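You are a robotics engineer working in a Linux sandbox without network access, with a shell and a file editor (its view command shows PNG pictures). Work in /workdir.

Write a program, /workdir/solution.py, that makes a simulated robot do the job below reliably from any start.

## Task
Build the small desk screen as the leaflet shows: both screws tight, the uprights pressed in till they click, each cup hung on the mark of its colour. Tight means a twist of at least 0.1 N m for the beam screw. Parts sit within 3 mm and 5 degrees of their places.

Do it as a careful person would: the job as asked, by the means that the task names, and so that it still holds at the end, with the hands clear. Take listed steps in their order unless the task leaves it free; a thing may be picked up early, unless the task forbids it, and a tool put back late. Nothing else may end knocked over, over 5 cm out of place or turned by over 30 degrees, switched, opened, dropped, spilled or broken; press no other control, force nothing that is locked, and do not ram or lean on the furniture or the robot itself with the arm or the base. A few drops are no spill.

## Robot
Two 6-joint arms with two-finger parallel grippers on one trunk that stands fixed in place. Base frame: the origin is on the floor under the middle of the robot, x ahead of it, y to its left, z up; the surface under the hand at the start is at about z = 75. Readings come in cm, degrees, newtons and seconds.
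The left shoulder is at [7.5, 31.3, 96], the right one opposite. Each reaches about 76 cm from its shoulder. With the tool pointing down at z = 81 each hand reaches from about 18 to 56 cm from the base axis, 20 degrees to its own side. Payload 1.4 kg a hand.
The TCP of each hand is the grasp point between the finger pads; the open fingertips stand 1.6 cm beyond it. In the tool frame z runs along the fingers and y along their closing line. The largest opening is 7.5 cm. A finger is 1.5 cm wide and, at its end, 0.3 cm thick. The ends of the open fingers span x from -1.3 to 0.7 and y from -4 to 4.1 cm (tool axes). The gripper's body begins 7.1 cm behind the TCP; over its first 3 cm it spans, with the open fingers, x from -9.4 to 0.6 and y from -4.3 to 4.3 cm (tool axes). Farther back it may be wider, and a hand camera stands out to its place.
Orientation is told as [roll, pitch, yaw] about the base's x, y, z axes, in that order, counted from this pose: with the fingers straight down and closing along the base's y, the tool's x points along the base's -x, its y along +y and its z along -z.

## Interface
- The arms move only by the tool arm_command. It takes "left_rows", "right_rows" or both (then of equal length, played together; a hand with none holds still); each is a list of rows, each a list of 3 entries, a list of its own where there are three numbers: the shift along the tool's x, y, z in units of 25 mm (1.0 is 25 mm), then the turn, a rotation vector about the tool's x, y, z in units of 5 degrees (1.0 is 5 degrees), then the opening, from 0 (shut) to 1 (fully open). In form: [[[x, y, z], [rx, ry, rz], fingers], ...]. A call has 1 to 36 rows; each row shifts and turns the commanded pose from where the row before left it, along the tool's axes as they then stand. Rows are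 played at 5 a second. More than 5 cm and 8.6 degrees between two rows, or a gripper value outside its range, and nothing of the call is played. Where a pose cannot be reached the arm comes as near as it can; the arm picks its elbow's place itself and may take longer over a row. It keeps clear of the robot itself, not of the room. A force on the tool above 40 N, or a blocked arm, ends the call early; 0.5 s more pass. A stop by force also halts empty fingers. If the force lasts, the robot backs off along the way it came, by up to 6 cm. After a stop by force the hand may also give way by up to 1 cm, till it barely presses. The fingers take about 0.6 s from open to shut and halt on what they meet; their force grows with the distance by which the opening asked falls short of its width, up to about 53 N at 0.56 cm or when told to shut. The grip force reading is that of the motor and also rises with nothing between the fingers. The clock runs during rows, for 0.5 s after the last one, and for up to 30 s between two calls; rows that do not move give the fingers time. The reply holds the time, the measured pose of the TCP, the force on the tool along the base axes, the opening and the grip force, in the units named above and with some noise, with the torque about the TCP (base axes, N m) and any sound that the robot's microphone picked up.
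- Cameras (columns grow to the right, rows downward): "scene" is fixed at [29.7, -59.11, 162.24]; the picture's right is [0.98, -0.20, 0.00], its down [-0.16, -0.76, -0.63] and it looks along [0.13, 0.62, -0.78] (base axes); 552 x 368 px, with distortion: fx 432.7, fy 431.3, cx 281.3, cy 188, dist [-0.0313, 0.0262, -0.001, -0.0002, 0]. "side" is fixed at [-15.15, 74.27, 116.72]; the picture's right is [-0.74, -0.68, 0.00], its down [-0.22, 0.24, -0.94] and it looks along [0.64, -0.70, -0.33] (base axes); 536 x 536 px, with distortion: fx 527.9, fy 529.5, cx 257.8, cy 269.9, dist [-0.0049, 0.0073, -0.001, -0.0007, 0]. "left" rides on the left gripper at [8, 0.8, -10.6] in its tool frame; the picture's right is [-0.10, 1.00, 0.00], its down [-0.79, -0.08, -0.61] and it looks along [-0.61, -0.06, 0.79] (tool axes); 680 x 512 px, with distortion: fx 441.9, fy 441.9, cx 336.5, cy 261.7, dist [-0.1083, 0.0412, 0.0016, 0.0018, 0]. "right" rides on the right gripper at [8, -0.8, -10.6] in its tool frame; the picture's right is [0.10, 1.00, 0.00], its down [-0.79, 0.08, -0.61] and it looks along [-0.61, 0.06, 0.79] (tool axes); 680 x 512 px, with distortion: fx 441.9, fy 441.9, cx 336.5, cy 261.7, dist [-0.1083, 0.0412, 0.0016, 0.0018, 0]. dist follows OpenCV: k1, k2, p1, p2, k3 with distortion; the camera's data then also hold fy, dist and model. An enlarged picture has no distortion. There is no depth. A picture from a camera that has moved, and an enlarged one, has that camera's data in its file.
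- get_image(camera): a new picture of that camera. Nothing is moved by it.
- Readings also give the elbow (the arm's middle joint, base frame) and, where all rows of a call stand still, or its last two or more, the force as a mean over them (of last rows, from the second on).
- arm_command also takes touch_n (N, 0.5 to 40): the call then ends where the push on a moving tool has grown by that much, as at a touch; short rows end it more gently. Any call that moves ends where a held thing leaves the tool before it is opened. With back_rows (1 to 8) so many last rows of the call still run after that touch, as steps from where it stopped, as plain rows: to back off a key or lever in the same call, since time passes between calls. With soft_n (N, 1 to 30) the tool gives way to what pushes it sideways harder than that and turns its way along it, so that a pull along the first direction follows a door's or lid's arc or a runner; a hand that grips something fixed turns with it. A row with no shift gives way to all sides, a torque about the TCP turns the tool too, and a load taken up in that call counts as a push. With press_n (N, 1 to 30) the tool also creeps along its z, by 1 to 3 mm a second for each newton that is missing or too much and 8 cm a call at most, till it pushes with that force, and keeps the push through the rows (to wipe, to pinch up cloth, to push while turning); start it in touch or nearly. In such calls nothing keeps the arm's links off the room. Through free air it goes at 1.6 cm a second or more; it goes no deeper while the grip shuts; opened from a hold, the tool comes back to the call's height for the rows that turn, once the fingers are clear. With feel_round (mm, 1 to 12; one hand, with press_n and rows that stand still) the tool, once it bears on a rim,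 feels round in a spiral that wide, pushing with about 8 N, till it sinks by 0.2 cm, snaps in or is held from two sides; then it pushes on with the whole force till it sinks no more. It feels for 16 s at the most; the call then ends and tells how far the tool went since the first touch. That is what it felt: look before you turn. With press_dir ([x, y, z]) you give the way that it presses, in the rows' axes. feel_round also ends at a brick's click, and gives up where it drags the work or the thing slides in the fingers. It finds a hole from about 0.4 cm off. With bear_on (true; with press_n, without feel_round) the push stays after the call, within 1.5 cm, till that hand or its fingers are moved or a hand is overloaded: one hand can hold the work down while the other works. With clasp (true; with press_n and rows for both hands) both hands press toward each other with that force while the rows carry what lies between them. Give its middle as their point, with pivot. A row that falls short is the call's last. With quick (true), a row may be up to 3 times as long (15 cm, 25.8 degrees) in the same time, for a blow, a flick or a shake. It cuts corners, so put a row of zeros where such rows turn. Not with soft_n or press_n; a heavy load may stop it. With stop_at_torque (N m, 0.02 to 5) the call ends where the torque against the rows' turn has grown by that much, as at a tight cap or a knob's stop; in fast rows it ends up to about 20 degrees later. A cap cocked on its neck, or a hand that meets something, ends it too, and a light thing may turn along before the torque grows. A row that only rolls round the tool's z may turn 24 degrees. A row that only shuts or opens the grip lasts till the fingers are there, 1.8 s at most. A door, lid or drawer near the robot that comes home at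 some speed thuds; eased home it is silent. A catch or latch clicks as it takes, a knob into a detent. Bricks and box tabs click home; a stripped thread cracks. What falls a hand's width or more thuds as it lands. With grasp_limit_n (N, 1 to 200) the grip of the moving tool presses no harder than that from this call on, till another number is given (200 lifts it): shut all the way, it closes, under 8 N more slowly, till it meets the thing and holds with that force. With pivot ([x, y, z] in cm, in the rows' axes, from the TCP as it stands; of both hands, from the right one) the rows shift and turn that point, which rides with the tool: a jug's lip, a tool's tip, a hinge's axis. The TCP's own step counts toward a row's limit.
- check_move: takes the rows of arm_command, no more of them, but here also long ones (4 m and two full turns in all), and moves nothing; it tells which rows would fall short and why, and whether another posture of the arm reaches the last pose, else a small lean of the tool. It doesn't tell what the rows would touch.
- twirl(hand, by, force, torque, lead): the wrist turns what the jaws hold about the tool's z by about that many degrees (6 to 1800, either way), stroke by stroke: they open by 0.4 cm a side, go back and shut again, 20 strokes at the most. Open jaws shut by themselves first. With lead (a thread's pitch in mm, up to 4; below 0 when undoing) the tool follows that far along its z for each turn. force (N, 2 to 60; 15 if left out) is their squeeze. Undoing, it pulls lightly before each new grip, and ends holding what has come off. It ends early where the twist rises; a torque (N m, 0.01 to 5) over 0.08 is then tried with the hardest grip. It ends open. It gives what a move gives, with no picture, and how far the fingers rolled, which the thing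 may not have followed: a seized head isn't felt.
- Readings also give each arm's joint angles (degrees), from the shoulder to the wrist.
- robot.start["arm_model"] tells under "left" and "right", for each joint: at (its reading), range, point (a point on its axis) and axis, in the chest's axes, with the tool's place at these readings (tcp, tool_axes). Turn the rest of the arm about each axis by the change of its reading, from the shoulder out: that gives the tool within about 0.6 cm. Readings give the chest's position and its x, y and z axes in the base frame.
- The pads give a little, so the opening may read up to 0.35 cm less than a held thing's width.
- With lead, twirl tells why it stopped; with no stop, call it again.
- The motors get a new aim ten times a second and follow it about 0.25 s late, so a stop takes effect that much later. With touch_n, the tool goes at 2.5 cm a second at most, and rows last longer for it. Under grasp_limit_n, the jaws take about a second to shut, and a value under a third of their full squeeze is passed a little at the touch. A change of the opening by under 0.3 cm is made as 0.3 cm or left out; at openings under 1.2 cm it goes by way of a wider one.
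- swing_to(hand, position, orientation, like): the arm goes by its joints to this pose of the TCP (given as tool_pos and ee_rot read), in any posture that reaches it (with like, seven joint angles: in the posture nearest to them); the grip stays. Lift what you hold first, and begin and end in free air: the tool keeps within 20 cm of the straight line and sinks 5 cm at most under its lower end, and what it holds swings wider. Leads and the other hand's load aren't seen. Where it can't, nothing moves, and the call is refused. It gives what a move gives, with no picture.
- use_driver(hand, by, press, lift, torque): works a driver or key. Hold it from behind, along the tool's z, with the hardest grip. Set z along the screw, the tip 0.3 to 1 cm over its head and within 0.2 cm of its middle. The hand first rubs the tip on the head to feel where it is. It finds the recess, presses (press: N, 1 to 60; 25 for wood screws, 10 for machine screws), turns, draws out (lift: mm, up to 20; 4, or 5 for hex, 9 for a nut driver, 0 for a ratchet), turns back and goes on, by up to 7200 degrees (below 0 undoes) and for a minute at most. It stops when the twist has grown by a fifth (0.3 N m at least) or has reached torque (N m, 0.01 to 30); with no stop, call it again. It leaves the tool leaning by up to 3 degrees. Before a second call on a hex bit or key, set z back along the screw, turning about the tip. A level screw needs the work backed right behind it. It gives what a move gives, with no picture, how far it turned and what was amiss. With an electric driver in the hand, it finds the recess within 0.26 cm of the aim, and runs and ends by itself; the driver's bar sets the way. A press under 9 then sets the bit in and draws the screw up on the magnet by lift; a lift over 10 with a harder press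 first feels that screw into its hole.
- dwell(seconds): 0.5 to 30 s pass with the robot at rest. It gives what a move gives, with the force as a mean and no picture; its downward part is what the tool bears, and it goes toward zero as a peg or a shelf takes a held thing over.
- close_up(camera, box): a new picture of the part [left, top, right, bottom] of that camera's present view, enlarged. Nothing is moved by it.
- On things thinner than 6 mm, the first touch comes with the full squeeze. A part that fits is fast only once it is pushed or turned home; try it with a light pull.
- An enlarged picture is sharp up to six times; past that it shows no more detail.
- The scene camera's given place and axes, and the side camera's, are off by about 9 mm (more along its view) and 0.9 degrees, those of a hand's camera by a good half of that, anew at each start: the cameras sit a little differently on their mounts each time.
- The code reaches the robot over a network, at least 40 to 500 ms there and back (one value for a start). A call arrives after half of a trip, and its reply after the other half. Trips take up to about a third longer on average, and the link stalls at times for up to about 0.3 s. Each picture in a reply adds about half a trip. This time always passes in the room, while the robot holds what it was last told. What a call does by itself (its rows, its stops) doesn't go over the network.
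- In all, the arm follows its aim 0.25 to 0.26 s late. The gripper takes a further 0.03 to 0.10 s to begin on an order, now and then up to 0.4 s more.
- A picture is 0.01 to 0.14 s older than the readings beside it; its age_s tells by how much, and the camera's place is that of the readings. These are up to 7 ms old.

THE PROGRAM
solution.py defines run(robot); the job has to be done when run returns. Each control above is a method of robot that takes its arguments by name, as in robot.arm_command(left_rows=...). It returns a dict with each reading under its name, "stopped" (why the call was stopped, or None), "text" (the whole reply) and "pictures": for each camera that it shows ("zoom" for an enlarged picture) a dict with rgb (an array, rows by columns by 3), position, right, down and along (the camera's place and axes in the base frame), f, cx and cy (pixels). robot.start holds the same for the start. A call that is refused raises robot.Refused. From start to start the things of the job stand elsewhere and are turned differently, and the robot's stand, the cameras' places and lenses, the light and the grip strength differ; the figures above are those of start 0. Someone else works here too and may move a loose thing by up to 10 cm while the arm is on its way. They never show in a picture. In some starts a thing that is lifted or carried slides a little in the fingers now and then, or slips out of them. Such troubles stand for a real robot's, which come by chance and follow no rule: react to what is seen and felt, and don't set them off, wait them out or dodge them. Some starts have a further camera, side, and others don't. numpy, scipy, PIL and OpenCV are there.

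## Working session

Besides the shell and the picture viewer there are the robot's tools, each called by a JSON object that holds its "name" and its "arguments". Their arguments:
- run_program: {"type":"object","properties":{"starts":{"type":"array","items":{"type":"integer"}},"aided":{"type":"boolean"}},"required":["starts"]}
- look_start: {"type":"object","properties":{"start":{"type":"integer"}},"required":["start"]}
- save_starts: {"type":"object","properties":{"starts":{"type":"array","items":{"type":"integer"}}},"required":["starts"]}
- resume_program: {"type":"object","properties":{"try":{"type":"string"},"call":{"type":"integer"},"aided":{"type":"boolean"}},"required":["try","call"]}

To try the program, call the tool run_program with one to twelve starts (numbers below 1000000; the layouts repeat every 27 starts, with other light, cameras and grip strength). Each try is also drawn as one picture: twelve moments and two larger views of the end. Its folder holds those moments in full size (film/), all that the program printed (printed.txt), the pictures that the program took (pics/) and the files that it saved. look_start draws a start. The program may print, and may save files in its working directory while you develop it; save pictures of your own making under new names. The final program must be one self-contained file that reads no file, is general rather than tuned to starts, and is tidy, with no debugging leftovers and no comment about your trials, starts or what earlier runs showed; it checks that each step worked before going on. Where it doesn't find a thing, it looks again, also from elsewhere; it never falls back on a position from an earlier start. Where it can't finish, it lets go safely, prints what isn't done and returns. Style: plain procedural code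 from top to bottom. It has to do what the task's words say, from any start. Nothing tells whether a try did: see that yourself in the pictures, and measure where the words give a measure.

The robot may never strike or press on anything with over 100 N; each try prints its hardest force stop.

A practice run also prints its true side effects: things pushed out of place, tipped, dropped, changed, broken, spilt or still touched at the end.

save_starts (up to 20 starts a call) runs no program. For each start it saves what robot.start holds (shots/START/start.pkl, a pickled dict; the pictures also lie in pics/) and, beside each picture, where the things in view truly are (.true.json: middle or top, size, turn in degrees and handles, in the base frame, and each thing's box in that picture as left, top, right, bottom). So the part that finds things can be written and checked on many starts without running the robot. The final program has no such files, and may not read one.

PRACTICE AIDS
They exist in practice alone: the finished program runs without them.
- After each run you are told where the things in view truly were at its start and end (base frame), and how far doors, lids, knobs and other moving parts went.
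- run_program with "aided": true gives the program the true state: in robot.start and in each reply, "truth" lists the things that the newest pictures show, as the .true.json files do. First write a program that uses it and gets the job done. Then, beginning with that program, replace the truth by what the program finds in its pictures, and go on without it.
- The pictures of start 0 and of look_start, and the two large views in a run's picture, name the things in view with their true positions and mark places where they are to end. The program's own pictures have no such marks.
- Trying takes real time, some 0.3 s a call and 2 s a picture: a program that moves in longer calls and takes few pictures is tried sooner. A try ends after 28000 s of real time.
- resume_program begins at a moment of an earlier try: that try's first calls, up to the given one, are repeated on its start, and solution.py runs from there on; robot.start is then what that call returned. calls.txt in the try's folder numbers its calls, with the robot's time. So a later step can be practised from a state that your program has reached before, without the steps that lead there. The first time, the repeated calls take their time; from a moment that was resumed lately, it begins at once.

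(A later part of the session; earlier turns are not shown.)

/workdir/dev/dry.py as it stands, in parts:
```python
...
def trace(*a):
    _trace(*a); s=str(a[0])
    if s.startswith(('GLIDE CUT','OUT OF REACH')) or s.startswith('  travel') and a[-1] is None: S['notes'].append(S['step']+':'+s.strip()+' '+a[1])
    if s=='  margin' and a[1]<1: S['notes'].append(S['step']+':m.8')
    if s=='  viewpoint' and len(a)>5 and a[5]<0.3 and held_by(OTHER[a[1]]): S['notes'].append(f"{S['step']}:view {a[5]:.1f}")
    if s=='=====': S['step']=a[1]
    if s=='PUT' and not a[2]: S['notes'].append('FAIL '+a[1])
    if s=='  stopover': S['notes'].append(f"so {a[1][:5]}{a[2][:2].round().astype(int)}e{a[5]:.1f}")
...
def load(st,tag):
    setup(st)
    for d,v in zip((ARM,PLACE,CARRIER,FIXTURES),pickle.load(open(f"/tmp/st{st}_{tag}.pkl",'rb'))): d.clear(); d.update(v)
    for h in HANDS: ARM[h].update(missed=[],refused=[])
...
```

```bash
cd /workdir/runs; for s in 40 41 42 43 44 45 46 54 55 56 57 58; do echo "== $s"; python3 - <<EOF
import re
L=open('042_start$s/trace.txt').read().split('\n')
cur=[]
for l in L:
    if l.startswith('STROKE'):
        m=re.search(r' w ([\d.]+) \[(.*?)\]',l); h=l.split()[2]
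        tw=[float(x) for x in m.group(2).split()] if m else []
        cur.append((h,max(tw) if tw else None))
    if l.startswith('PUT screw'):
        print(l[:18],len(cur),' '.join(f"{h}:{t}" for h,t in cur[:2]),'...',' '.join(f"{h}:{t}" for h,t in cur[-6:])); cur=[]
EOF
done; ls /workdir/runs | head -20; ls /workdir/*.png /tmp/*leaf* 2>/dev/null | head
```

```text
== 40
PUT screw 1 True ( 13 0.47:0.07 0.43:0.09 ... 0.15:0.06 0.11:0.08 0.05:0.06 0.00:0.24 0.09:0.3 0.11:0.31
PUT screw 2 True ( 14 0.50:0.08 0.44:0.1 ... 0.08:0.04 0.03:0.07 0.00:0.26 0.03:None 0.03:None 0.04:None
== 41
PUT screw 1 True ( 14 0.49:0.1 0.44:0.1 ... 0.08:0.08 0.03:0.07 0.00:0.25 0.04:None 0.04:0.34 0.06:0.26
PUT screw 2 True ( 13 0.48:0.1 0.42:0.1 ... 0.12:0.06 0.07:0.07 0.02:0.06 0.00:0.26 0.01:0.29 0.02:0.24
== 42
PUT screw 1 True ( 14 0.45:0.09 0.39:0.07 ... 0.06:0.07 0.01:0.06 0.00:0.23 -0.01:None -0.01:None -0.01:None
PUT screw 2 True ( 14 0.43:0.09 0.37:0.08 ... 0.08:0.07 0.04:0.07 0.00:0.17 0.06:0.21 0.07:0.31 0.07:0.28
== 43
PUT screw 1 True ( 14 0.50:0.07 0.46:0.08 ... 0.10:0.05 0.05:0.07 0.00:0.21 0.04:None 0.04:None 0.05:None
PUT screw 2 True ( 15 0.47:0.08 0.42:0.09 ... 0.03:0.11 0.00:0.09 -0.01:0.14 -0.04:0.36 -0.05:0.33 -0.05:0.33
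== 44
PUT screw 1 True ( 17 0.48:0.08 0.43:0.09 ... -0.01:0.01 -0.02:0.28 0.03:0.29 0.05:None 0.05:None 0.05:None
PUT screw 2 True ( 13 0.45:0.1 0.39:0.09 ... 0.08:0.11 0.05:0.1 0.01:0.09 0.00:0.23 0.06:0.33 0.07:0.3
== 45
PUT screw 1 True ( 16 0.47:0.1 0.42:0.09 ... 0.09:0.08 0.04:0.18 0.14:None 0.16:None 0.15:0.32 0.16:0.27
PUT screw 2 True ( 13 0.48:0.11 0.41:0.07 ... 0.12:0.05 0.06:0.06 0.00:0.05 -0.00:0.25 0.03:0.3 0.03:0.27
== 46
PUT screw 1 True ( 13 0.46:0.08 0.41:0.09 ... 0.13:0.07 0.09:0.1 0.02:0.07 0.00:0.24 -0.06:0.3 -0.04:0.27
PUT screw 2 True ( 13 0.45:0.09 0.38:0.08 ... 0.07:0.09 0.02:0.07 0.00:0.07 -0.01:0.2 0.01:0.35 0.02:0.29
== 54
PUT screw 1 True ( 14 0.50:0.07 0.46:0.1 ... 0.12:0.06 0.09:0.07 0.04:0.26 0.05:None 0.05:0.29 0.06:0.3
PUT screw 2 True ( 13 0.50:0.13 0.43:0.09 ... 0.08:0.09 0.03:0.1 0.00:0.09 -0.01:0.23 -0.03:0.32 -0.02:0.31
== 55
PUT screw 1 True ( 15 0.47:0.06 0.48:None ... 0.15:0.08 0.09:0.08 0.02:0.06 0.00:0.19 0.08:0.27 0.09:0.35
PUT screw 2 True ( 16 0.45:0.05 0.40:0.08 ... -0.02:0.11 -0.04:0.18 -0.03:0.32 -0.03:None -0.04:0.31 -0.04:0.31
== 56
PUT screw 1 True ( 14 0.47:0.05 0.43:0.09 ... 0.13:0.07 0.10:0.08 0.04:0.23 0.15:None 0.15:0.3 0.16:0.31
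PUT screw 2 True ( 13 0.45:0.1 0.39:0.06 ... 0.10:0.12 0.05:0.08 0.00:0.09 -0.00:0.21 0.00:0.26 0.00:0.27
== 57
PUT screw 1 True ( 13 0.51:0.07 0.47:0.08 ... 0.19:0.09 0.15:0.08 0.10:0.07 0.06:0.21 0.03:0.34 0.02:0.26
PUT screw 2 True ( 13 0.52:0.06 0.48:0.07 ... 0.18:0.07 0.13:0.04 0.09:0.07 0.04:0.22 0.02:0.19 0.02:0.18
== 58
PUT screw 1 True ( 13 0.47:0.07 0.42:0.1 ... 0.10:0.06 0.08:0.05 0.03:0.05 0.00:0.2 0.01:0.28 0.03:0.26
PUT screw 2 True ( 13 0.49:0.08 0.41:0.07 ... 0.10:0.07 0.06:0.05 0.01:0.05 0.00:0.26 0.04:0.3 0.04:0.27
002_start7
003_start0
004_start4
005_start4
006_start4
007_start6
008_start4
009_start0
009_start1
009_start2
009_start8
010_start0
010_start1
011_start2
012_start2
013_start0
014_start1
014_start11
014_start14
014_start2
```

View /workdir/runs/042_start42/film.png

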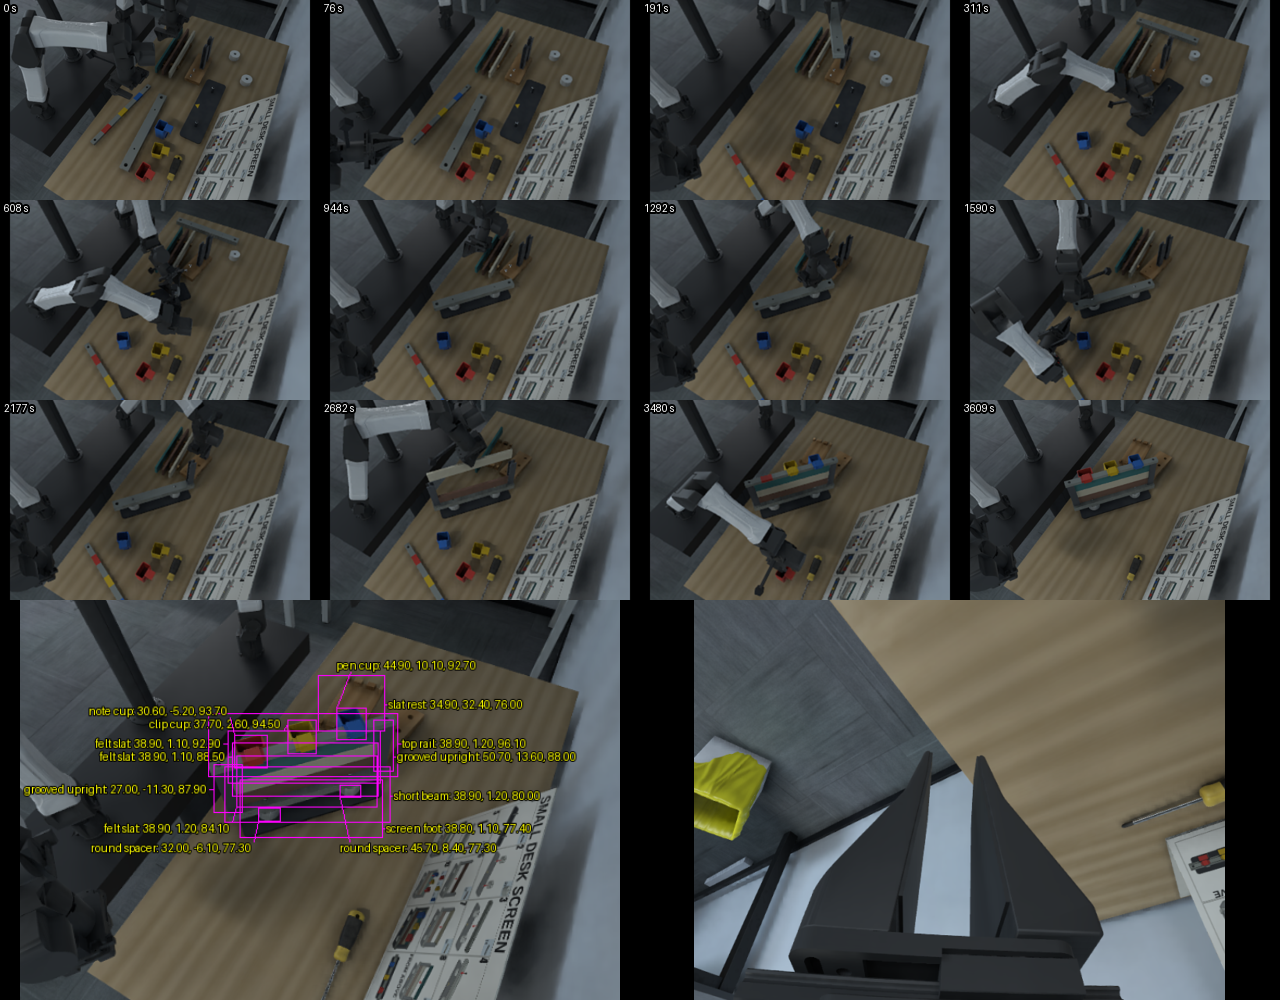

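```bash
cd /workdir/runs; for s in 40 42 43 44; do echo "== $s"; grep -n "^STROKE\|^PUT screw\|^STOPPED left" 042_start$s/trace.txt | grep -B2 -A1 "\[\]" | cut -c1-200; done; cat /workdir/dev/move.py
```

```text
== 40
1453:STROKE h 0.03 ((80.40 -113.00) (80.40 66.00)) w 0.90 [0.06 0.07 0.03] head [-0.03 -0.07 1.83]
1467:STROKE h 0.00 ((80.40 75.00) (80.40 66.00)) w 0.90 [0.07 0.08 0.26] head [0.01 -0.06 1.68]
1474:STROKE h 0.03 ((80.40 75.00) (80.40 66.00)) w 0.00 [] head [0.22 -0.06 2.00]
1486:STOPPED left stopped in row 1 (left hand): the force on the tool passed its limit at 40 N (the readings are from after the stop); the commanded pose is now the measured one
1487:STROKE h 0.03 ((80.40 75.00) (80.40 66.00)) w 0.00 [] head [0.45 0.14 2.07]
1500:STROKE h 0.04 ((80.40 75.00) (80.40 66.00)) w 0.00 [] head [0.38 0.13 2.03]
1502:PUT screw 2 True ((screw 2 [1.04 0.55 0.11] 0.00 0))
== 42
1289:STROKE h 0.00 ((80.40 94.00)) w 0.90 [0.04 0.13 0.23] head [0.19 0.16 1.65]
1299:STOPPED left stopped in row 2 (left hand): the held thing left the tool; the commanded pose is now the measured one
1300:STROKE h -0.01 ((80.40 94.00)) w 0.00 [] head [0.24 0.03 2.10]
1312:STOPPED left stopped in row 2 (left hand): the force on the tool passed its limit at 40 N (the readings are from after the stop); the commanded pose is now the measured one
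1313:STROKE h -0.01 ((80.40 94.00)) w 0.00 [] head [0.42 0.06 2.28]
1325:STOPPED left stopped in row 2 (left hand): the held thing left the tool; the commanded pose is now the measured one
1326:STROKE h -0.01 ((80.40 94.00)) w 0.00 [] head [0.32 0.05 2.04]
1328:PUT screw 1 True ((screw 1 [-0.47 0.41 -0.01] 0.00 0))
== 43
1208:STROKE h 0.00 ((80.40 93.00)) w 0.90 [0.04 0.07 0.21] head [0.06 0.02 1.72]
1218:STOPPED left stopped in row 2 (left hand): the held thing left the tool; the commanded pose is now the measured one
1219:STROKE h 0.04 ((80.40 93.00)) w 0.00 [] head [0.30 -0.01 2.03]
1232:STROKE h 0.04 ((80.40 93.00)) w 0.00 [] head [0.33 0.08 1.99]
1243:STROKE h 0.05 ((80.40 93.00)) w 0.00 [] head [0.40 0.06 2.10]
1245:PUT screw 1 True ((screw 1 [0.22 0.37 0.08] -0.00 0))
== 44
1363:STROKE h 0.03 ((80.40 13.00)) w 0.90 [0.17 0.01 0.29] head [0.30 -0.04 1.67]
1373:STOPPED left stopped in row 2 (left hand): the force on the tool passed its limit at 40 N (the readings are from after the stop); the commanded pose is now the measured one
1374:STROKE h 0.05 ((80.40 13.00)) w 0.00 [] head [0.18 -0.00 2.07]
1389:STROKE h 0.05 ((80.40 13.00)) w 0.00 [] head [0.33 0.03 1.98]
1398:STROKE h 0.05 ((80.40 13.00)) w 0.00 [] head [0.34 0.10 2.00]
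1400:PUT screw 1 True ((screw 1 [-0.18 0.18 0.06] 0.00 0))
from find import *
# ---------------------------------------------------------------- driving the soft joints
# A joint moves only once its aim leads it by more than its friction. Long moves carry that lead
# along; the last millimetres are made by short pulses, after which the aim returns to rest.

FRICTION = np.array([0.4, 1.1, 0.9, 0.7, 0.6, 0.6])
REST_LEAD = np.array([0, -0.15, -0.15, 0, 0, 0])
STIFFNESS = 100 * np.radians([80, 80, 80, 16, 16, 16])
PULSE_FLOOR = np.array([1.0, 1.7, 1.5, 1.0, 1.1, 1.1])
PULSE_GAIN = np.array([0.35, 0.35, 0.65, 0.33, 0.4, 0.4])
JOINT_SETS = [[3, 4, 5], [0, 3, 4, 5], [1, 3, 4, 5], [0, 1, 3, 4, 5], [0, 1, 2, 3, 4, 5]]
SHOULDER, ELBOW = np.eye(6)[1:3]
FOLD = np.array([0, -0.5, 1, -0.5, 0, 0])
OPEN = 7.5
WEIGHT = {"beam": 3.0, "rail": 1.2, "cup": 0.5, "slat": 0.6}


def begin_driving(robot):
    for hand in HANDS:
        ARM[hand].update(grip=OPEN, held=0, dropped=False, refused=[], missed=[], threshold=np.array([PULSE_FLOOR] * 2))
        take_aim(robot, hand)


def take_readings(reply):
    for hand in HANDS:
        arm_has_moved(hand, read_joints(reply, hand))
        ARM[hand]["width"] = reply[hand + "_opening"]
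    return reply


def force_lead(hand, read, force, point):
    """The lead of the aim that makes a point of the tool (in the tool's axes) push with this force."""
    frames = link_frames(hand, read)
    return force @ joint_rates(frames, shift(*apply(frames[6], point)))[:3] * np.degrees(1) / STIFFNESS


def rest_aim(hand, read):
    """The aim under which the arm, with its load, stays at these readings."""
    name = held_by(hand)
    load = force_lead(hand, read, WEIGHT.get(kind_of(name), 0) * Z, PLACE[name][:3, 3]) if name else 0
    return read + REST_LEAD + load


def take_aim(robot, hand):
    """In free air, set the aim anew after a call that has left it unknown."""
    aim = np.clip(rest_aim(hand, ARM[hand]["read"]), LOWEST + 1, HIGHEST - 1)
    T = link_frames(hand, aim)[6]
    R = T[:3, :3] @ DOWN
    angles = np.degrees([np.arctan2(R[2, 1], R[2, 2]), -np.arcsin(R[2, 0]), np.arctan2(R[1, 0], R[0, 0])])
    try:
        take_readings(robot.swing_to(hand=hand, position=T[:3, 3].tolist(), orientation=angles.tolist()))
        ARM[hand].update(aim=aim, lost=False)
    except robot.Refused:
        trace("REFUSED swing", hand, aim)  #dbg
        ARM[hand].update(aim=ARM[hand].get("aim", aim), lost=False)


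def play(robot, hand, aims, **options):
    """Send the arm through a list of aims, one row each, or more where a row would be too long."""
    arm, rows, ends = ARM[hand], [], []
    for aim in np.clip(aims, LOWEST - 1, HIGHEST + 1):
        last = ends[-1] if ends else arm["aim"]
        step = gap(link_frames(hand, last)[6], link_frames(hand, aim)[6])
        pieces = 1 + int(max(np.linalg.norm(step[:3]) / 4.5, np.linalg.norm(step[3:]) / 8))
        frames = link_frames(hand, np.linspace(last, aim, pieces + 1))[6]
        for before, after, end in zip(frames, frames[1:], np.linspace(last, aim, pieces + 1)[1:]):
            step = gap(before, after)
            rows.append([(step[:3] / 2.5).tolist(), (step[3:] / 5).tolist(), arm["grip"] / OPEN])
            ends.append(end)
    for first in range(0, len(rows), 36):
        reply = take_readings(robot.arm_command(**{hand + "_rows": rows[first:first + 36]}, **options))
        arm["aim"] = ends[first:first + 36][-1]
        reply["stopped"] = reply["stopped"] or "out of reach" * ("out of reach" in reply["text"])
        if reply["stopped"]:
            trace("STOPPED", hand, reply["stopped"])  #dbg
            arm["aim"] = rest_aim(hand, arm["read"])
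            arm["dropped"] |= "left the tool" in reply["stopped"]
            break
    arm["lost"] |= bool(reply["stopped"])
    return reply


def set_grip(robot, hand, width, **options):
    ARM[hand]["grip"] = float(np.clip(width, 0, OPEN))
    return play(robot, hand, [ARM[hand]["aim"]] * 2, **options)


def track(robot, hand, reads, push=0 * Z):
    """Move through a list of joint readings, a row each, pushing with a force on the way."""
    arm, reads = ARM[hand], np.array(reads)
    ahead = np.gradient(np.vstack([arm["read"], reads]), axis=0)[1:] if len(reads) > 1 else reads - arm["read"]
    heading = np.clip(ahead * len(reads) / 0.25, -1, 1)
    aims = [rest_aim(hand, read) + FRICTION * sign + force_lead(hand, read, push, 0 * Z) for read, sign in zip(reads, heading)]
    first = aims[0] - reads[0] + arm["read"]
    for read in reads[:-1]:
        arm_has_moved(hand, read)
    reply = play(robot, hand, [first] + aims + [aims[-1], aims[-1] if push.any() else rest_aim(hand, reads[-1])])
    trace("  track", hand, len(reads), "miss", arm["read"] - reads[-1], *([held_by(hand), force_lead(hand, arm["read"], Z, PLACE[held_by(hand)][:3, 3])] if held_by(hand) else []))  #dbg
    return reply


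def relax(robot, hand):
    return play(robot, hand, np.linspace(ARM[hand]["aim"], rest_aim(hand, ARM[hand]["read"]), 4)[1:])


def straight_way(hand, start, goal, count):
    move = gap(start, goal)
    return reading_for(hand, np.array([start @ nudge(move * part) for part in np.linspace(0, 1, count + 1)[1:]]))


def glide(robot, hand, goal, stride=0.8, push=0 * Z):
    """Move the tool along a straight line, by about stride cm a row and as far as the joints allow."""
    reads, room = straight_way(hand, where(hand), goal, 2 + int(pose_distance(where(hand), goal) / stride))
    count = np.cumprod(room > min(reading_for(hand, where(hand))[1], 0) - 0.3).sum()
    trace("GLIDE CUT", hand, count, len(reads)) if count < len(reads) else 0  #dbg
    if count:
        track(robot, hand, reads[:count], push)


def pulse(robot, hand, wanted):
    """Tap the joints on by small angles, and learn from the outcome how hard each has to be tapped.

    An elbow that moves untapped shows that the arm's aim is folded otherwise than was thought.
    """
    arm = ARM[hand]
    before, sign = arm["read"], np.sign(wanted) * (abs(wanted) > 0.012)
    size = np.minimum(abs(wanted + arm["play"] + sign * PLAY), 0.45)
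    slot = (sign > 0).astype(int), np.arange(6)
    rest, tap = rest_aim(hand, before), sign * (arm["threshold"][slot] + size / PULSE_GAIN)
    play(robot, hand, [rest + tap * (1 - ELBOW), rest] + [rest, rest + tap * ELBOW, rest] * bool(tap @ ELBOW))
    if not tap @ ELBOW:
        arm["aim"] = arm["aim"] + 0.7 * ((arm["read"] - before) @ ELBOW) * FOLD
    short = np.clip(size - sign * (arm["read"] - before), -0.15, 0.1) * abs(sign)
    arm["threshold"][slot] = np.clip(arm["threshold"][slot] + 0.5 * short / PULSE_GAIN, 0.5 * PULSE_FLOOR, 1.7 * PULSE_FLOOR)
    trace("    pulse", hand, sign * size, "got", arm["read"] - before, "thr", arm["threshold"][slot] / PULSE_FLOOR)  #dbg


def settle(robot, hand, goal, tip, room, tries=10):
    """Pulse until the frame tip, which rides on the tool, is at goal; room is the miss allowed along and about its axes.

    The wrist's joints answer a pulse best, so the others are used only where it can't do without them.
    """
    for attempt in range(tries + 1):
        frames = arm_frames(hand)
        miss = gap(frames[6] @ tip, goal) / room
        trace("   settle", hand, miss * room)  #dbg
        if np.linalg.norm(miss) < 1.2 or attempt == tries or np.linalg.norm((miss * room)[:3]) > 3:
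            break
        for joints in JOINT_SETS:
            rates, wanted = joint_rates(frames, frames[6] @ tip)[:, joints] / np.array(room)[:, None], np.zeros(6)
            wanted[joints] = np.linalg.solve(rates.T @ rates + 0.5 * np.eye(len(joints)), rates.T @ miss)
            if np.linalg.norm(miss - rates @ wanted[joints]) < 0.9:
                break
        pulse(robot, hand, wanted)
```

```bash
cd /workdir/runs; sed -n 1453,1502p 042_start40/trace.txt | cut -c1-170; grep -n '"screw"' /workdir/dev/parts.py | head; grep -n "screw" /workdir/dev/parts.py
```

```text
STROKE h 0.03 ((80.40 -113.00) (80.40 66.00)) w 0.90 [0.06 0.07 0.03] head [-0.03 -0.07 1.83]
  track left 23 miss [-0.08 -0.26 0.33 0.02 -0.18 -0.33]
   follow left foot 761 0.96 2.66 [0.04 0.04 0.08 0.17 -0.02 -0.01] 
   follow left beam 323 0.99 0.53 [-0.01 -0.01 -0.01 -0.02 0.01 0.03] 
   follow left screw 2 181 0.95 0.20 [-0.01 -0.00 0.00 0.01 -0.01 -0.00] 
  SHOW 873 left 2 t 1771.90
   settle left [-0.13 -0.25 0.02 -1.75 0.47 0.60]
    pulse left [0.00 0.00 0.00 -0.25 -0.45 0.14] got [0.10 0.06 -0.07 -0.31 -0.37 0.07] thr [0.55 1.37 1.00 0.66 1.13 0.97]
   settle left [-0.18 -0.11 0.01 -1.40 0.55 0.59]
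    pulse left [0.00 0.00 0.00 0.14 -0.45 0.03] got [0.01 -0.01 0.01 0.10 -0.44 0.03] thr [0.55 1.37 1.00 0.56 1.14 0.98]
   settle left [-0.06 -0.02 0.01 -1.14 0.20 0.57]
  track left 8 miss [-0.03 0.15 -0.01 0.16 0.19 0.27]
  track left 9 miss [-0.03 0.13 -0.17 0.15 0.48 0.51]
  track left 9 miss [0.07 -0.01 -0.17 -0.08 0.17 1.23]
STROKE h 0.00 ((80.40 75.00) (80.40 66.00)) w 0.90 [0.07 0.08 0.26] head [0.01 -0.06 1.68]
  track left 15 miss [0.03 -0.20 0.27 0.04 -0.43 -0.51]
   follow left foot 790 0.89 4.30 [-0.11 0.06 -0.03 -0.08 0.06 -0.09] 
   follow left beam 437 0.90 0.65 [-0.01 0.00 -0.01 -0.05 0.01 -0.00] 
   follow left screw 2 181 0.98 0.26 [0.00 0.00 0.03 -0.02 0.01 0.00] 
  SHOW 887 left 2 t 1799.20
   settle left [0.06 -0.04 0.06 -1.37 0.07 0.75]
STROKE h 0.03 ((80.40 75.00) (80.40 66.00)) w 0.00 [] head [0.22 -0.06 2.00]
  track left 2 miss [0.01 -0.03 0.03 -0.05 -0.12 0.00]
   follow left foot 791 0.93 1.77 [-0.08 0.02 -0.01 -0.07 0.11 -0.06] 
   follow left beam 437 0.94 0.41 [-0.01 0.00 -0.00 -0.03 0.02 0.00] 
   follow left screw 2 181 0.99 0.07 [0.01 0.00 0.00 -0.02 0.01 0.00] 
  SHOW 896 left 2 t 1811.30
   settle left [0.22 0.04 -0.14 -1.31 -0.19 0.45]
    pulse left [0.00 0.28 0.00 -0.33 0.45 -0.28] got [0.01 0.25 -0.09 -0.07 0.44 -0.16] thr [0.55 1.19 1.00 0.81 1.21 0.95]
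   settle left [0.15 -0.01 -0.03 -1.53 -0.03 0.42]
    pulse left [0.00 0.00 0.00 -0.21 0.32 -0.06] got [-0.04 -0.06 0.11 -0.29 0.36 -0.03] thr [0.55 1.37 1.00 0.69 1.17 0.99]
   settle left [0.00 0.01 -0.00 -1.58 0.42 0.40]
REPLY 901 arm_command stopped in row 1 (left hand): the force on the tool passed its limit at 40 N (the readings are from after the stop); the commanded pose is now the m
STOPPED left stopped in row 1 (left hand): the force on the tool passed its limit at 40 N (the readings are from after the stop); the commanded pose is now the measured o
STROKE h 0.03 ((80.40 75.00) (80.40 66.00)) w 0.00 [] head [0.45 0.14 2.07]
  track left 2 miss [-0.01 -0.01 -0.00 -0.00 -0.03 -0.09]
   follow left foot 775 0.93 1.88 [-0.14 -0.04 -0.04 -0.12 0.07 0.18] 
   follow left beam 441 0.93 0.37 [-0.01 0.00 -0.00 -0.02 0.00 0.03] 
   follow left screw 2 181 0.95 0.09 [0.01 0.00 0.00 -0.02 0.00 0.00] 
  SHOW 907 left 2 t 1825.70
   settle left [0.05 0.30 -0.28 -1.22 0.56 0.74]
    pulse left [0.00 0.42 0.00 0.24 0.45 -0.23] got [0.02 0.29 -0.00 -0.02 0.41 -0.30] thr [0.55 1.27 1.00 0.71 1.21 0.90]
   settle left [0.01 0.19 -0.09 -1.60 0.60 0.93]
    pulse left [0.00 0.12 0.00 0.25 0.34 -0.09] got [0.01 -0.01 0.01 0.13 0.35 -0.05] thr [0.55 1.36 1.00 0.86 1.20 0.94]
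   settle left [-0.05 0.07 -0.09 -1.92 0.82 0.92]
    pulse left [0.00 0.13 0.00 0.12 -0.24 0.00] got [-0.03 0.10 -0.04 0.05 -0.48 0.01] thr [0.55 1.38 1.00 0.95 0.97 0.94]
   settle left [0.02 0.09 -0.03 -1.87 0.56 0.95]
STROKE h 0.04 ((80.40 75.00) (80.40 66.00)) w 0.00 [] head [0.38 0.13 2.03]
  track left 6 miss [0.16 0.47 0.08 -0.07 -0.11 -0.04]
PUT screw 2 True ((screw 2 [1.04 0.55 0.11] 0.00 0))
9:SPACERS, SCREWS, UPRIGHTS = ("spacer 1", "spacer 2"), ("screw 1", "screw 2"), ("upright 1", "upright 2")
11:FITTINGS = {"screw 1": shift(7.26, -1.5, 3), "screw 2": shift(3.26, -1.5, 3),
42:def screw_shape():
104:          "screw 1": screw_shape(), "screw 2": screw_shape()}
109:         "screw 1": shift(-STUD, 0, 6.2), "screw 2": shift(STUD, 0, 6.2), "upright 1": shift(-POST, 0, 6.2), "upright 2": shift(POST, 0, 6.2),
```

```bash
cd /workdir/runs; python3 - <<'EOF'
import glob,re,pickle,numpy as np
rows=[]
for d in sorted(glob.glob('04[02]_start*')+glob.glob('039_start*')+glob.glob('038_start*')):
    try: views,log=pickle.load(open(d+'/log.pkl','rb'))
    except Exception as e: continue
    L=open(d+'/trace.txt').read().split('\n')
    near=False; run=[]
    prevh=1
    for l in L:
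        if l.startswith('PUT screw'): near=False; prevh=1
        if l.startswith('STROKE'):
            m=re.search(r' w ([\d.]+) \[(.*?)\] head \[(.*?)\]',l); h=float(l.split()[2])
            if not m: continue
            tw=[float(x) for x in m.group(2).split()]
            rows.append((d,near,prevh,len(tw)==0,float(m.group(1)),[float(x) for x in m.group(3).split()]))
            prevh=h
            if h>0.2: run+=tw
            elif len(tw)>1: near=max(tw)-np.median(run+[0.05])>0.078
for near in (False,True):
    for lo,hi in((0.2,2),(0.08,0.2),(0.03,0.08),(-1,0.03)):
        r=[x for x in rows if x[1]==near and lo<x[2]<=hi]
        print(near,lo,hi,len(r),sum(x[3] for x in r))
EOF
```

```text
False 0.2 2 325 1
False 0.08 0.2 132 0
False 0.03 0.08 41 0
False -1 0.03 41 0
True 0.2 2 0 0
True 0.08 0.2 7 1
True 0.03 0.08 34 9
True -1 0.03 104 26
```

```bash
cd /workdir; ls; ls runs/002_start7 runs/002_start7/pics | head -60; ls runs/001* 2>/dev/null | head
```

```text
__pycache__
dev
dev_bak040
dev_bak042
pics
runs
shots
solution.py
start0
runs/002_start7:
calls.txt
film
film.png
pics
printed.txt
solution.py

runs/002_start7/pics:
000_left.json
000_left.png
000_right.json
000_right.png
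000_scene.json
000_scene.png
000_side.json
000_side.png
001_zoom.json
001_zoom.png
002_zoom.json
002_zoom.png
003_zoom.json
003_zoom.png
004_zoom.json
004_zoom.png
005_zoom.json
005_zoom.png
006_zoom.json
006_zoom.png
007_zoom.json
007_zoom.png
008_zoom.json
008_zoom.png
```

```bash
cd /workdir/dev; cat geo.py shapes.py parts.py
```

```text
from trace0 import *
from itertools import product

import cv2
import numpy as np
from scipy.sparse.csgraph import dijkstra
from scipy.spatial import ConvexHull
from scipy.spatial.transform import Rotation

# ---------------------------------------------------------------- geometry (cm, degrees)

HANDS = ("left", "right")
SIDE = {"left": 1, "right": -1}
OTHER = {"left": "right", "right": "left"}
TABLE = 75.0
X, Y, Z = np.eye(3)
DOWN = np.diag([-1.0, 1.0, -1.0])


def unit(v):
    return v / (np.linalg.norm(v, axis=-1, keepdims=True) + 1e-12)


def turn(axis, degrees):
    return cv2.Rodrigues(np.asarray(axis, float) * np.radians(degrees))[0]


def turn_vector(R):
    """The rotation vector of R, in degrees."""
    v = np.array([R[2, 1] - R[1, 2], R[0, 2] - R[2, 0], R[1, 0] - R[0, 1]]) / 2
    sine, cosine = np.linalg.norm(v), (np.trace(R) - 1) / 2
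    if cosine < -0.99:
        return np.degrees(cv2.Rodrigues(np.ascontiguousarray(R))[0].ravel())
    return unit(v) * np.degrees(np.arctan2(sine, cosine))


def pose(R=np.eye(3), p=(0, 0, 0)):
    T = np.eye(4)
    T[:3, :3], T[:3, 3] = R, p
    return T


def shift(x=0.0, y=0.0, z=0.0):
    return pose(p=(x, y, z))


def spin(axis, degrees):
    return pose(turn(axis, degrees))


def flat_pose(x, y, yaw, z=TABLE):
    return pose(turn(Z, yaw), (x, y, z))


def flat_poses(places):
    """The poses of any number of places (x, y, yaw)."""
    T, angle = np.zeros(places.shape[:-1] + (4, 4)) + np.eye(4), np.radians(places[..., 2])
    T[..., 0, 0], T[..., 0, 1], T[..., 1, 0], T[..., 1, 1] = np.cos(angle), -np.sin(angle), np.sin(angle), np.cos(angle)
    T[..., :2, 3] = places[..., :2]
    return T


def inverse(T):
    return pose(T[:3, :3].T, -T[:3, :3].T @ T[:3, 3])


def apply(T, points):
    return np.asarray(points, float) @ T[:3, :3].T + T[:3, 3]


def nudge(v):
    """The pose of a small motion: three shifts, then a rotation vector."""
    return pose(turn(v[3:], 1.0), v[:3])


def gap(A, B):
    """The small motion, in A's axes, that leads from A to B."""
    D = inverse(A) @ B
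    return np.r_[D[:3, 3], turn_vector(D[:3, :3])]


def pose_distance(A, B):
    """The larger of the shift between two poses and a third of the degrees between them."""
    move = gap(A, B)
    return max(np.linalg.norm(move[:3]), np.linalg.norm(move[3:]) / 3)


def carry_over(T):
    """The matrix that tells a small motion of frame T in the axes that T is given in."""
    R, p = T[:3, :3], T[:3, 3]
    A = np.zeros((6, 6))
    A[:3, :3] = A[3:, 3:] = R
    A[:3, 3:] = np.radians(np.cross(p, R.T).T)
    return A


def yaw_of(T):
    return np.degrees(np.arctan2(T[1, 0], T[0, 0]))


def tilt_of(T):
    return np.degrees(np.arccos(np.clip(T[2, 2], -1, 1)))


def wrap(degrees, period=360.0):
    return (degrees + period / 2) % period - period / 2
from geo import *
# ---------------------------------------------------------------- outlines of things
# An outline is a table of edge points: core point, tangent, the normals of the two faces that
# meet there, the rounding radius, a weight and the point's number along its edge.

STEP = 0.1


def edge_rows(points, tangent, first, second, radius, weight):
    rows = np.zeros((len(points), 15))
    rows[:, 3:6], rows[:, 6:9], rows[:, 9:12] = tangent, first, second
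    rows[:, 0:3] = points - radius * (rows[:, 6:9] + rows[:, 9:12])
    rows[:, 12], rows[:, 13], rows[:, 14] = radius, weight, np.arange(len(points)) - len(points) // 2
    return rows


def line(a, b, first=Z, second=Z, radius=0.0, weight=1.0):
    a, b = np.array(a, float), np.array(b, float)
    length = np.linalg.norm(b - a)
    half = max(0, int((length / 2 - radius - 0.06) / STEP))
    along = length / 2 + STEP * np.arange(-half, half + 1)
    return edge_rows(a + along[:, None] * unit(b - a), unit(b - a), first, second, radius, weight)


def ring(centre, size, face=Z, hole=False, radius=0.0, weight=1.0, arc=(0, 360)):
    count = max(4, int(max(48 / 360, np.radians(size) / STEP) * (arc[1] - arc[0])))
    angle = np.radians(arc[0] + (np.arange(count) + 0.5) / count * (arc[1] - arc[0]))
    out = np.c_[np.cos(angle), np.sin(angle), 0 * angle]
    return edge_rows(centre + size * out, np.cross(Z, out), face, -out if hole else out, radius, weight)


def rod(x, y, size, low, high, weight=1.0):
    rows = line((x, y, low), (x, y, high), 0 * Z, 0 * Z, 0.0, weight)
    rows[:, 12] = size
    return np.vstack([rows, rows * np.r_[np.ones(12), -1, 1, 1]])


def block_edges(low, high, radius=0.0, base=1.0):
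    ends, rows = np.array([low, high], float), []
    for axis in range(3):
        u, v = (axis + 1) % 3, (axis + 2) % 3
        for i, j in ((0, 0), (0, 1), (1, 0), (1, 1)):
            a, b = ends.copy()
            a[u] = b[u] = ends[i, u]
            a[v] = b[v] = ends[j, v]
            weight = base if axis != 2 and a[2] == low[2] else 1.0
            rows.append(line(a, b, np.eye(3)[u] * (2 * i - 1), np.eye(3)[v] * (2 * j - 1), radius, weight))
    return np.vstack(rows)


def rounded_rim(x, y, corner, z, face=Z, radius=0.0, weight=1.0, hole=False):
    """The rim of a rectangle with round corners that spans the ranges x and y at height z."""
    rows, out = [], -1 if hole else 1
    for i, sign in enumerate((-1, 1)):
        rows.append(line((x[0] + corner, y[i], z), (x[1] - corner, y[i], z), face, out * sign * Y, radius, weight))
        rows.append(line((x[i], y[0] + corner, z), (x[i], y[1] - corner, z), face, out * sign * X, radius, weight))
    if corner > 0.3:
        for k, (i, j) in enumerate(((1, 1), (0, 1), (0, 0), (1, 0))):
            centre = np.array([x[i] + corner * (1 - 2 * i), y[j] + corner * (1 - 2 * j), z])
            rows.append(ring(centre, corner, face, hole, radius, weight, (90 * k, 90 * k + 90)))
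    return np.vstack(rows)


def box(low, high, cuts=()):
    """A convex solid: a box, from which planes may cut something off."""
    return np.array(low, float), np.array(high, float), np.reshape(cuts, (-1, 4))


def drum(x, y, size, low, high):
    out = np.array([turn(Z, 22.5 * k)[0] for k in range(16)])
    return box((x - size, y - size, low), (x + size, y + size, high), np.c_[out, -out @ (x, y, 0) - 0.98 * size])


def hull(points, swell):
    cuts = np.unique(ConvexHull(points).equations.round(4), axis=0) - [0, 0, 0, swell]
    return box(points.min(0) - swell, points.max(0) + swell, cuts)


def solid_distance(points, low, high, cuts):
    beyond = np.maximum(low - points, points - high)
    distance = np.linalg.norm(np.maximum(beyond, 0), axis=-1) + np.minimum(beyond.max(-1), 0)
    return np.maximum(distance, (points @ cuts[:, :3].T + cuts[:, 3]).max(-1)) if len(cuts) else distance


def patch(colour, low, high, weight=1.0):
    """Points spread through a box that should all show one colour."""
    spread = (np.arange(1, 17)[:, None] * [0.618034, 0.414214, 0.732051]) % 1
    return colour, np.array(low) + spread * (np.array(high) - low), weight


def shape(solids, edges, patches=(), period=360):
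    """A thing's solids, outline and colours; it looks the same after a turn by period (0: any turn)."""
    return {"solids": solids, "edges": np.vstack(edges), "patches": patches, "period": period}
from kin import *
# ---------------------------------------------------------------- the parts of the kit
# Each part has its origin in the middle of the face that it rests on; long parts lie along x.
# The screen's front is on the foot's -y side, and a cup's hook points along the cup's +y.

STUD, POST, MARK = 10.0, 17.2, 10.5
CUPS = {"pen": (2.3, 3.35, 8.9), "clip": (2.5, 3.35, 5.4), "note": (2.9, 3.15, 6.9)}
HOOK, LIP = 2.68, 0.36
SPACERS, SCREWS, UPRIGHTS = ("spacer 1", "spacer 2"), ("screw 1", "screw 2"), ("upright 1", "upright 2")
SLATS = ("brown slat", "beige slat", "teal slat")
FITTINGS = {"screw 1": shift(7.26, -1.5, 3), "screw 2": shift(3.26, -1.5, 3),
            "upright 1": shift(-0.26, 1.5, 2.8), "upright 2": shift(-6.26, 1.5, 2.8)}


def end_patches(colour, near, far, half, z):
    """Patches on the top of a long part: one all along it and one at each end."""
    return [patch(colour, (a, -half, z), (b, half, z)) for a, b in ((-far, far), (-far, -near), (near, far))]


def foot_shape():
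    mark = [(-1.3, -2.69, 0.8), (1.3, -2.69, 0.8), (0, -4.62, 0.8)]
    edges = [rounded_rim((-17, 17), (-5, 5), 1.56, 0.8, Z, 0.13), rounded_rim((-17, 17), (-5, 5), 1.56, 0, -Z, 0.13, 0.3)]
    edges += [line(mark[i], mark[i - 1]) for i in range(3)]
    for x in (-STUD, STUD):
        edges += [rod(x, 0, 0.6, 0.8, 4.6, 0.5), ring((x, 0, 4.79), 0.6, radius=0.16), ring((x, 0, 4.79), 0.29, hole=True)]
    patches = [patch("dark", (-16, -4, 0.8), (16, 4, 0.8)), patch("yellow", (-0.3, -3.7, 0.8), (0.3, -3.0, 0.8), 0.2)]
    return shape([box((-17, -5, 0), (17, 5, 0.8))] + [drum(x, 0, 0.6, 0, 4.8) for x in (-STUD, STUD)], edges, patches)


def spacer_shape():
    edges = [ring((0, 0, 3), 2.6, radius=0.045), ring((0, 0, 0), 2.6, -Z, radius=0.045, weight=0.5), rod(0, 0, 2.6, 0, 3),
             ring((0, 0, 3), 0.75, hole=True)]
    return shape([drum(0, 0, 2.6, 0, 3)], edges, [patch("white", (-1.7, -1.7, 3), (1.7, 1.7, 3))], 0)


def beam_shape():
    low, high = (-19, -2, 0), (19, 2, 2.4)
    holes = [ring((s * x, 0, 2.4), size, hole=True) for s in (-1, 1) for x, size in ((POST, 0.718), (STUD, 0.34))]
    return shape([box(low, high)], [block_edges(low, high, 0.025, 0.4)] + holes, end_patches("grey", 11, 16, 1.5, 2.4), 180)


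def screw_shape():
    edges = [ring((0, 0, 0.41), 0.44), ring((0, 0, 0.28), 0.55, weight=0.5), ring((0, 0, 0), 0.55, -Z), rod(0, 0, 0.55, 0, 0.3),
             rod(0, 0, 0.3, -1.95, 0), ring((0, 0, -2), 0.3, -Z, radius=0.1)]
    solids = [drum(0, 0, 0.55, 0, 0.29), drum(0, 0, 0.43, 0, 0.41), drum(0, 0, 0.29, -2, 0)]
    return shape(solids, edges, [patch("grey", (-0.3, -0.3, 0.4), (0.3, 0.3, 0.4))], 0)


def upright_shape():
    base, peg = ((-1.39, -1.05, 0), (1.39, 1.05, 0.7)), ((-0.67, -0.67, -1.8), (0.67, 0.67, 0))
    flanges = [((-1.39, -1.05, 0.7), (1.39, -0.655, 14)), ((-1.39, 0.655, 0.7), (1.39, 1.05, 14))]
    solids = [box(*block) for block in flanges + [base, peg]] + [box((-0.38, -0.7, 0), (0.38, 0.7, 14.1)), drum(0, 0, 0.4, 14, 15.2)]
    edges = np.vstack([block_edges(*block, 0.015) for block in flanges + [base, peg]])
    edges = [edges[edges[:, 2] < 13.9], rod(0, 0, 0.403, 14.3, 15.15), ring((0, 0, 15.3), 0.403, radius=0.19)]
    edges += [line((a * 0.38, -0.655, 0.7), (a * 0.38, 0.655, 0.7), a * X, Z, weight=0.5) for a in (-1, 1)]
    for a, b in product((-1, 1), repeat=2):
        edges.append(line((a * 0.38, b * 0.655, 0.8), (a * 0.38, b * 0.655, 14), a * X, -b * Y, weight=0.5))
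        edges.append(line((-1.39, a * 0.85 + b * 0.2, 14.18), (1.39, a * 0.85 + b * 0.2, 14.18), Z, b * Y, 0.13))
    return shape(solids, edges, [patch("slate", (-0.5, 0, 1), (0.5, 0, 13))], 180)


def slat_shape(colour):
    low, high = (-16.68, -0.6, 0), (16.68, 0.6, 4.4)
    return shape([box(low, high)], [block_edges(low, high, 0.12, 0.6)], end_patches(colour, 13.5, 16.3, 0.15, 4.4), 180)


def rail_shape():
    low, high = (-19, -1.1, 0), (19, 1.1, 1.4)
    edges = [block_edges(low, high, 0.025, 0.4)] + [ring((x, 0, 1.4), 0.478, hole=True) for x in (-POST, POST)]
    edges += [line((x + side, -1.1, 1.4), (x + side, 1.1, 1.4)) for x in (-MARK, 0, MARK) for side in (-2.2, 2.2)]
    patches = [patch(colour, (x - 1.7, -0.7, 1.4), (x + 1.7, 0.7, 1.4)) for colour, x in (("blue", -MARK), ("yellow", 0), ("red", MARK))]
    return shape([box(low, high)], edges, patches)


def cup_shape(name, colour):
    half, length, top = CUPS[name]
    back, rim = length - HOOK, top - 0.4
    plate, lip = ((-1.5, back - 0.3, rim), (1.5, length, top)), ((-1.5, length - LIP, top - 1.9), (1.5, length, top))
    bumper = (-1.17, back, 0.26), (1.17, back + 0.5, 0.95)
    edges = [rounded_rim((-half, half), (-length, back), 0.51, rim, Z, 0.1),
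             rounded_rim((0.3 - half, half - 0.3), (0.3 - length, back - 0.3), 0.36, rim, Z, 0.1, 0.5, True),
             rounded_rim((-half, half), (-length, back), 0.51, 0, -Z, 0.32, 0.4)]
    edges += [line((s * half, y, 0), (s * half, y, rim), s * X, out, 0.51) for s in (-1, 1) for y, out in ((-length, -Y), (back, Y))]
    for low, high in (plate, lip, bumper):
        rows = block_edges(low, high, 0.02)
        seam = (abs(rows[:, 1] - length + LIP) < 0.05) & (rows[:, 2] > top - 0.1) & (abs(rows[:, 3]) > 0.9)
        edges.append(rows[~seam])
    solids = [box(*plate), box(*lip), box(*bumper), box((0.3 - half, 0.3 - length, 0), (half - 0.3, back - 0.3, 0.4))]
    solids += [box((0.4 - half, y, 0), (half - 0.4, y + 0.28, rim - 0.03)) for y in (-length, back - 0.28)]
    solids += [box((x, 0.4 - length, 0), (x + 0.28, back - 0.4, rim - 0.03)) for x in (-half, half - 0.28)]
    return shape(solids, edges, [patch(colour, (0.8 - half, 0.8 - length, 1), (half - 0.8, back - 0.8, rim)),
                                 patch(colour, (-1, back, top), (1, length - 0.4, top), 0.5)])


def block_shape():
    low, high = (-9.26, -4.02, 0), (9.26, 4.02, 2.2)
    return shape([box(low, high)], [block_edges(low, high, 0.05, 0.4)], [patch("wood", (1.5, -3.5, 2.2), (8.8, 3.5, 2.2))], 180)


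SHAPES = {"foot": foot_shape(), "beam": beam_shape(), "rail": rail_shape(), "block": block_shape(),
          "pen": cup_shape("pen", "blue"), "clip": cup_shape("clip", "yellow"), "note": cup_shape("note", "red"),
          "teal slat": slat_shape("teal"), "brown slat": slat_shape("brown"), "beige slat": slat_shape("beige"),
          "upright 1": upright_shape(), "upright 2": upright_shape(), "spacer 1": spacer_shape(), "spacer 2": spacer_shape(),
          "screw 1": screw_shape(), "screw 2": screw_shape()}
REST = [box((-10, -5.5, -0.6), (10, 5.5, 0))] + [box((x - 0.9, -5.5, 0), (x + 0.9, 5.5, 1.4)) for x in (-9, 9)]

# Where each part belongs, in the foot's axes.
SEATS = {"spacer 1": shift(-STUD, 0, 0.8), "spacer 2": shift(STUD, 0, 0.8), "beam": shift(z=3.8),
         "screw 1": shift(-STUD, 0, 6.2), "screw 2": shift(STUD, 0, 6.2), "upright 1": shift(-POST, 0, 6.2), "upright 2": shift(POST, 0, 6.2),
         "brown slat": shift(z=6.9), "beige slat": shift(z=11.3), "teal slat": shift(z=15.7), "rail": shift(z=20.4)}
SEATS.update({name: shift(x, (HOOK + LIP) / 2 - CUPS[name][1], 22.2 - CUPS[name][2]) for name, x in zip(CUPS, (-MARK, 0, MARK))})


def group_shape(base, riders):
    """The shape of a thing together with the parts that stand on it, each at its pose."""
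    solids, edges, patches = list(SHAPES[base]["solids"]), [SHAPES[base]["edges"]], list(SHAPES[base]["patches"][:1])
    for name, T in riders.items():
        part, offset = SHAPES[name], T[:3, 3]
        rows = part["edges"].copy()
        rows[:, :12] = (rows[:, :12].reshape(-1, 4, 3) @ T[:3, :3].T).reshape(-1, 12) + np.r_[offset, np.zeros(9)]
        edges.append(rows)
        solids += [box(low + offset, high + offset, cuts @ shift(*-offset)) for low, high, cuts in part["solids"]]
        patches += [(colour, spots + offset, 0.5) for colour, spots, _ in part["patches"][:1] if np.ptp(spots) > 2]
    return shape(solids, edges, patches, 360 if riders else SHAPES[base]["period"])


def kind_of(name):
    return "slat" if name in SLATS else "cup" if name in CUPS else name.split()[0]
```

```bash
cd /workdir; ls pics runs/002_start7/pics/*zoom.png | head -40; python3 - <<'EOF'
import cv2,glob,numpy as np
fs=sorted(glob.glob('/workdir/runs/002_start7/pics/*zoom.png'))
ims=[cv2.resize(cv2.imread(f),(400,300)) for f in fs[:12]]
while len(ims)%4: ims.append(ims[0]*0)
cv2.imwrite('/tmp/leaf_all.png',np.vstack([np.hstack(ims[i:i+4]) for i in range(0,len(ims),4)]))
EOF
```

```text
runs/002_start7/pics/001_zoom.png
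runs/002_start7/pics/002_zoom.png
runs/002_start7/pics/003_zoom.png
runs/002_start7/pics/004_zoom.png
runs/002_start7/pics/005_zoom.png
runs/002_start7/pics/006_zoom.png
runs/002_start7/pics/007_zoom.png
runs/002_start7/pics/008_zoom.png

pics:
```

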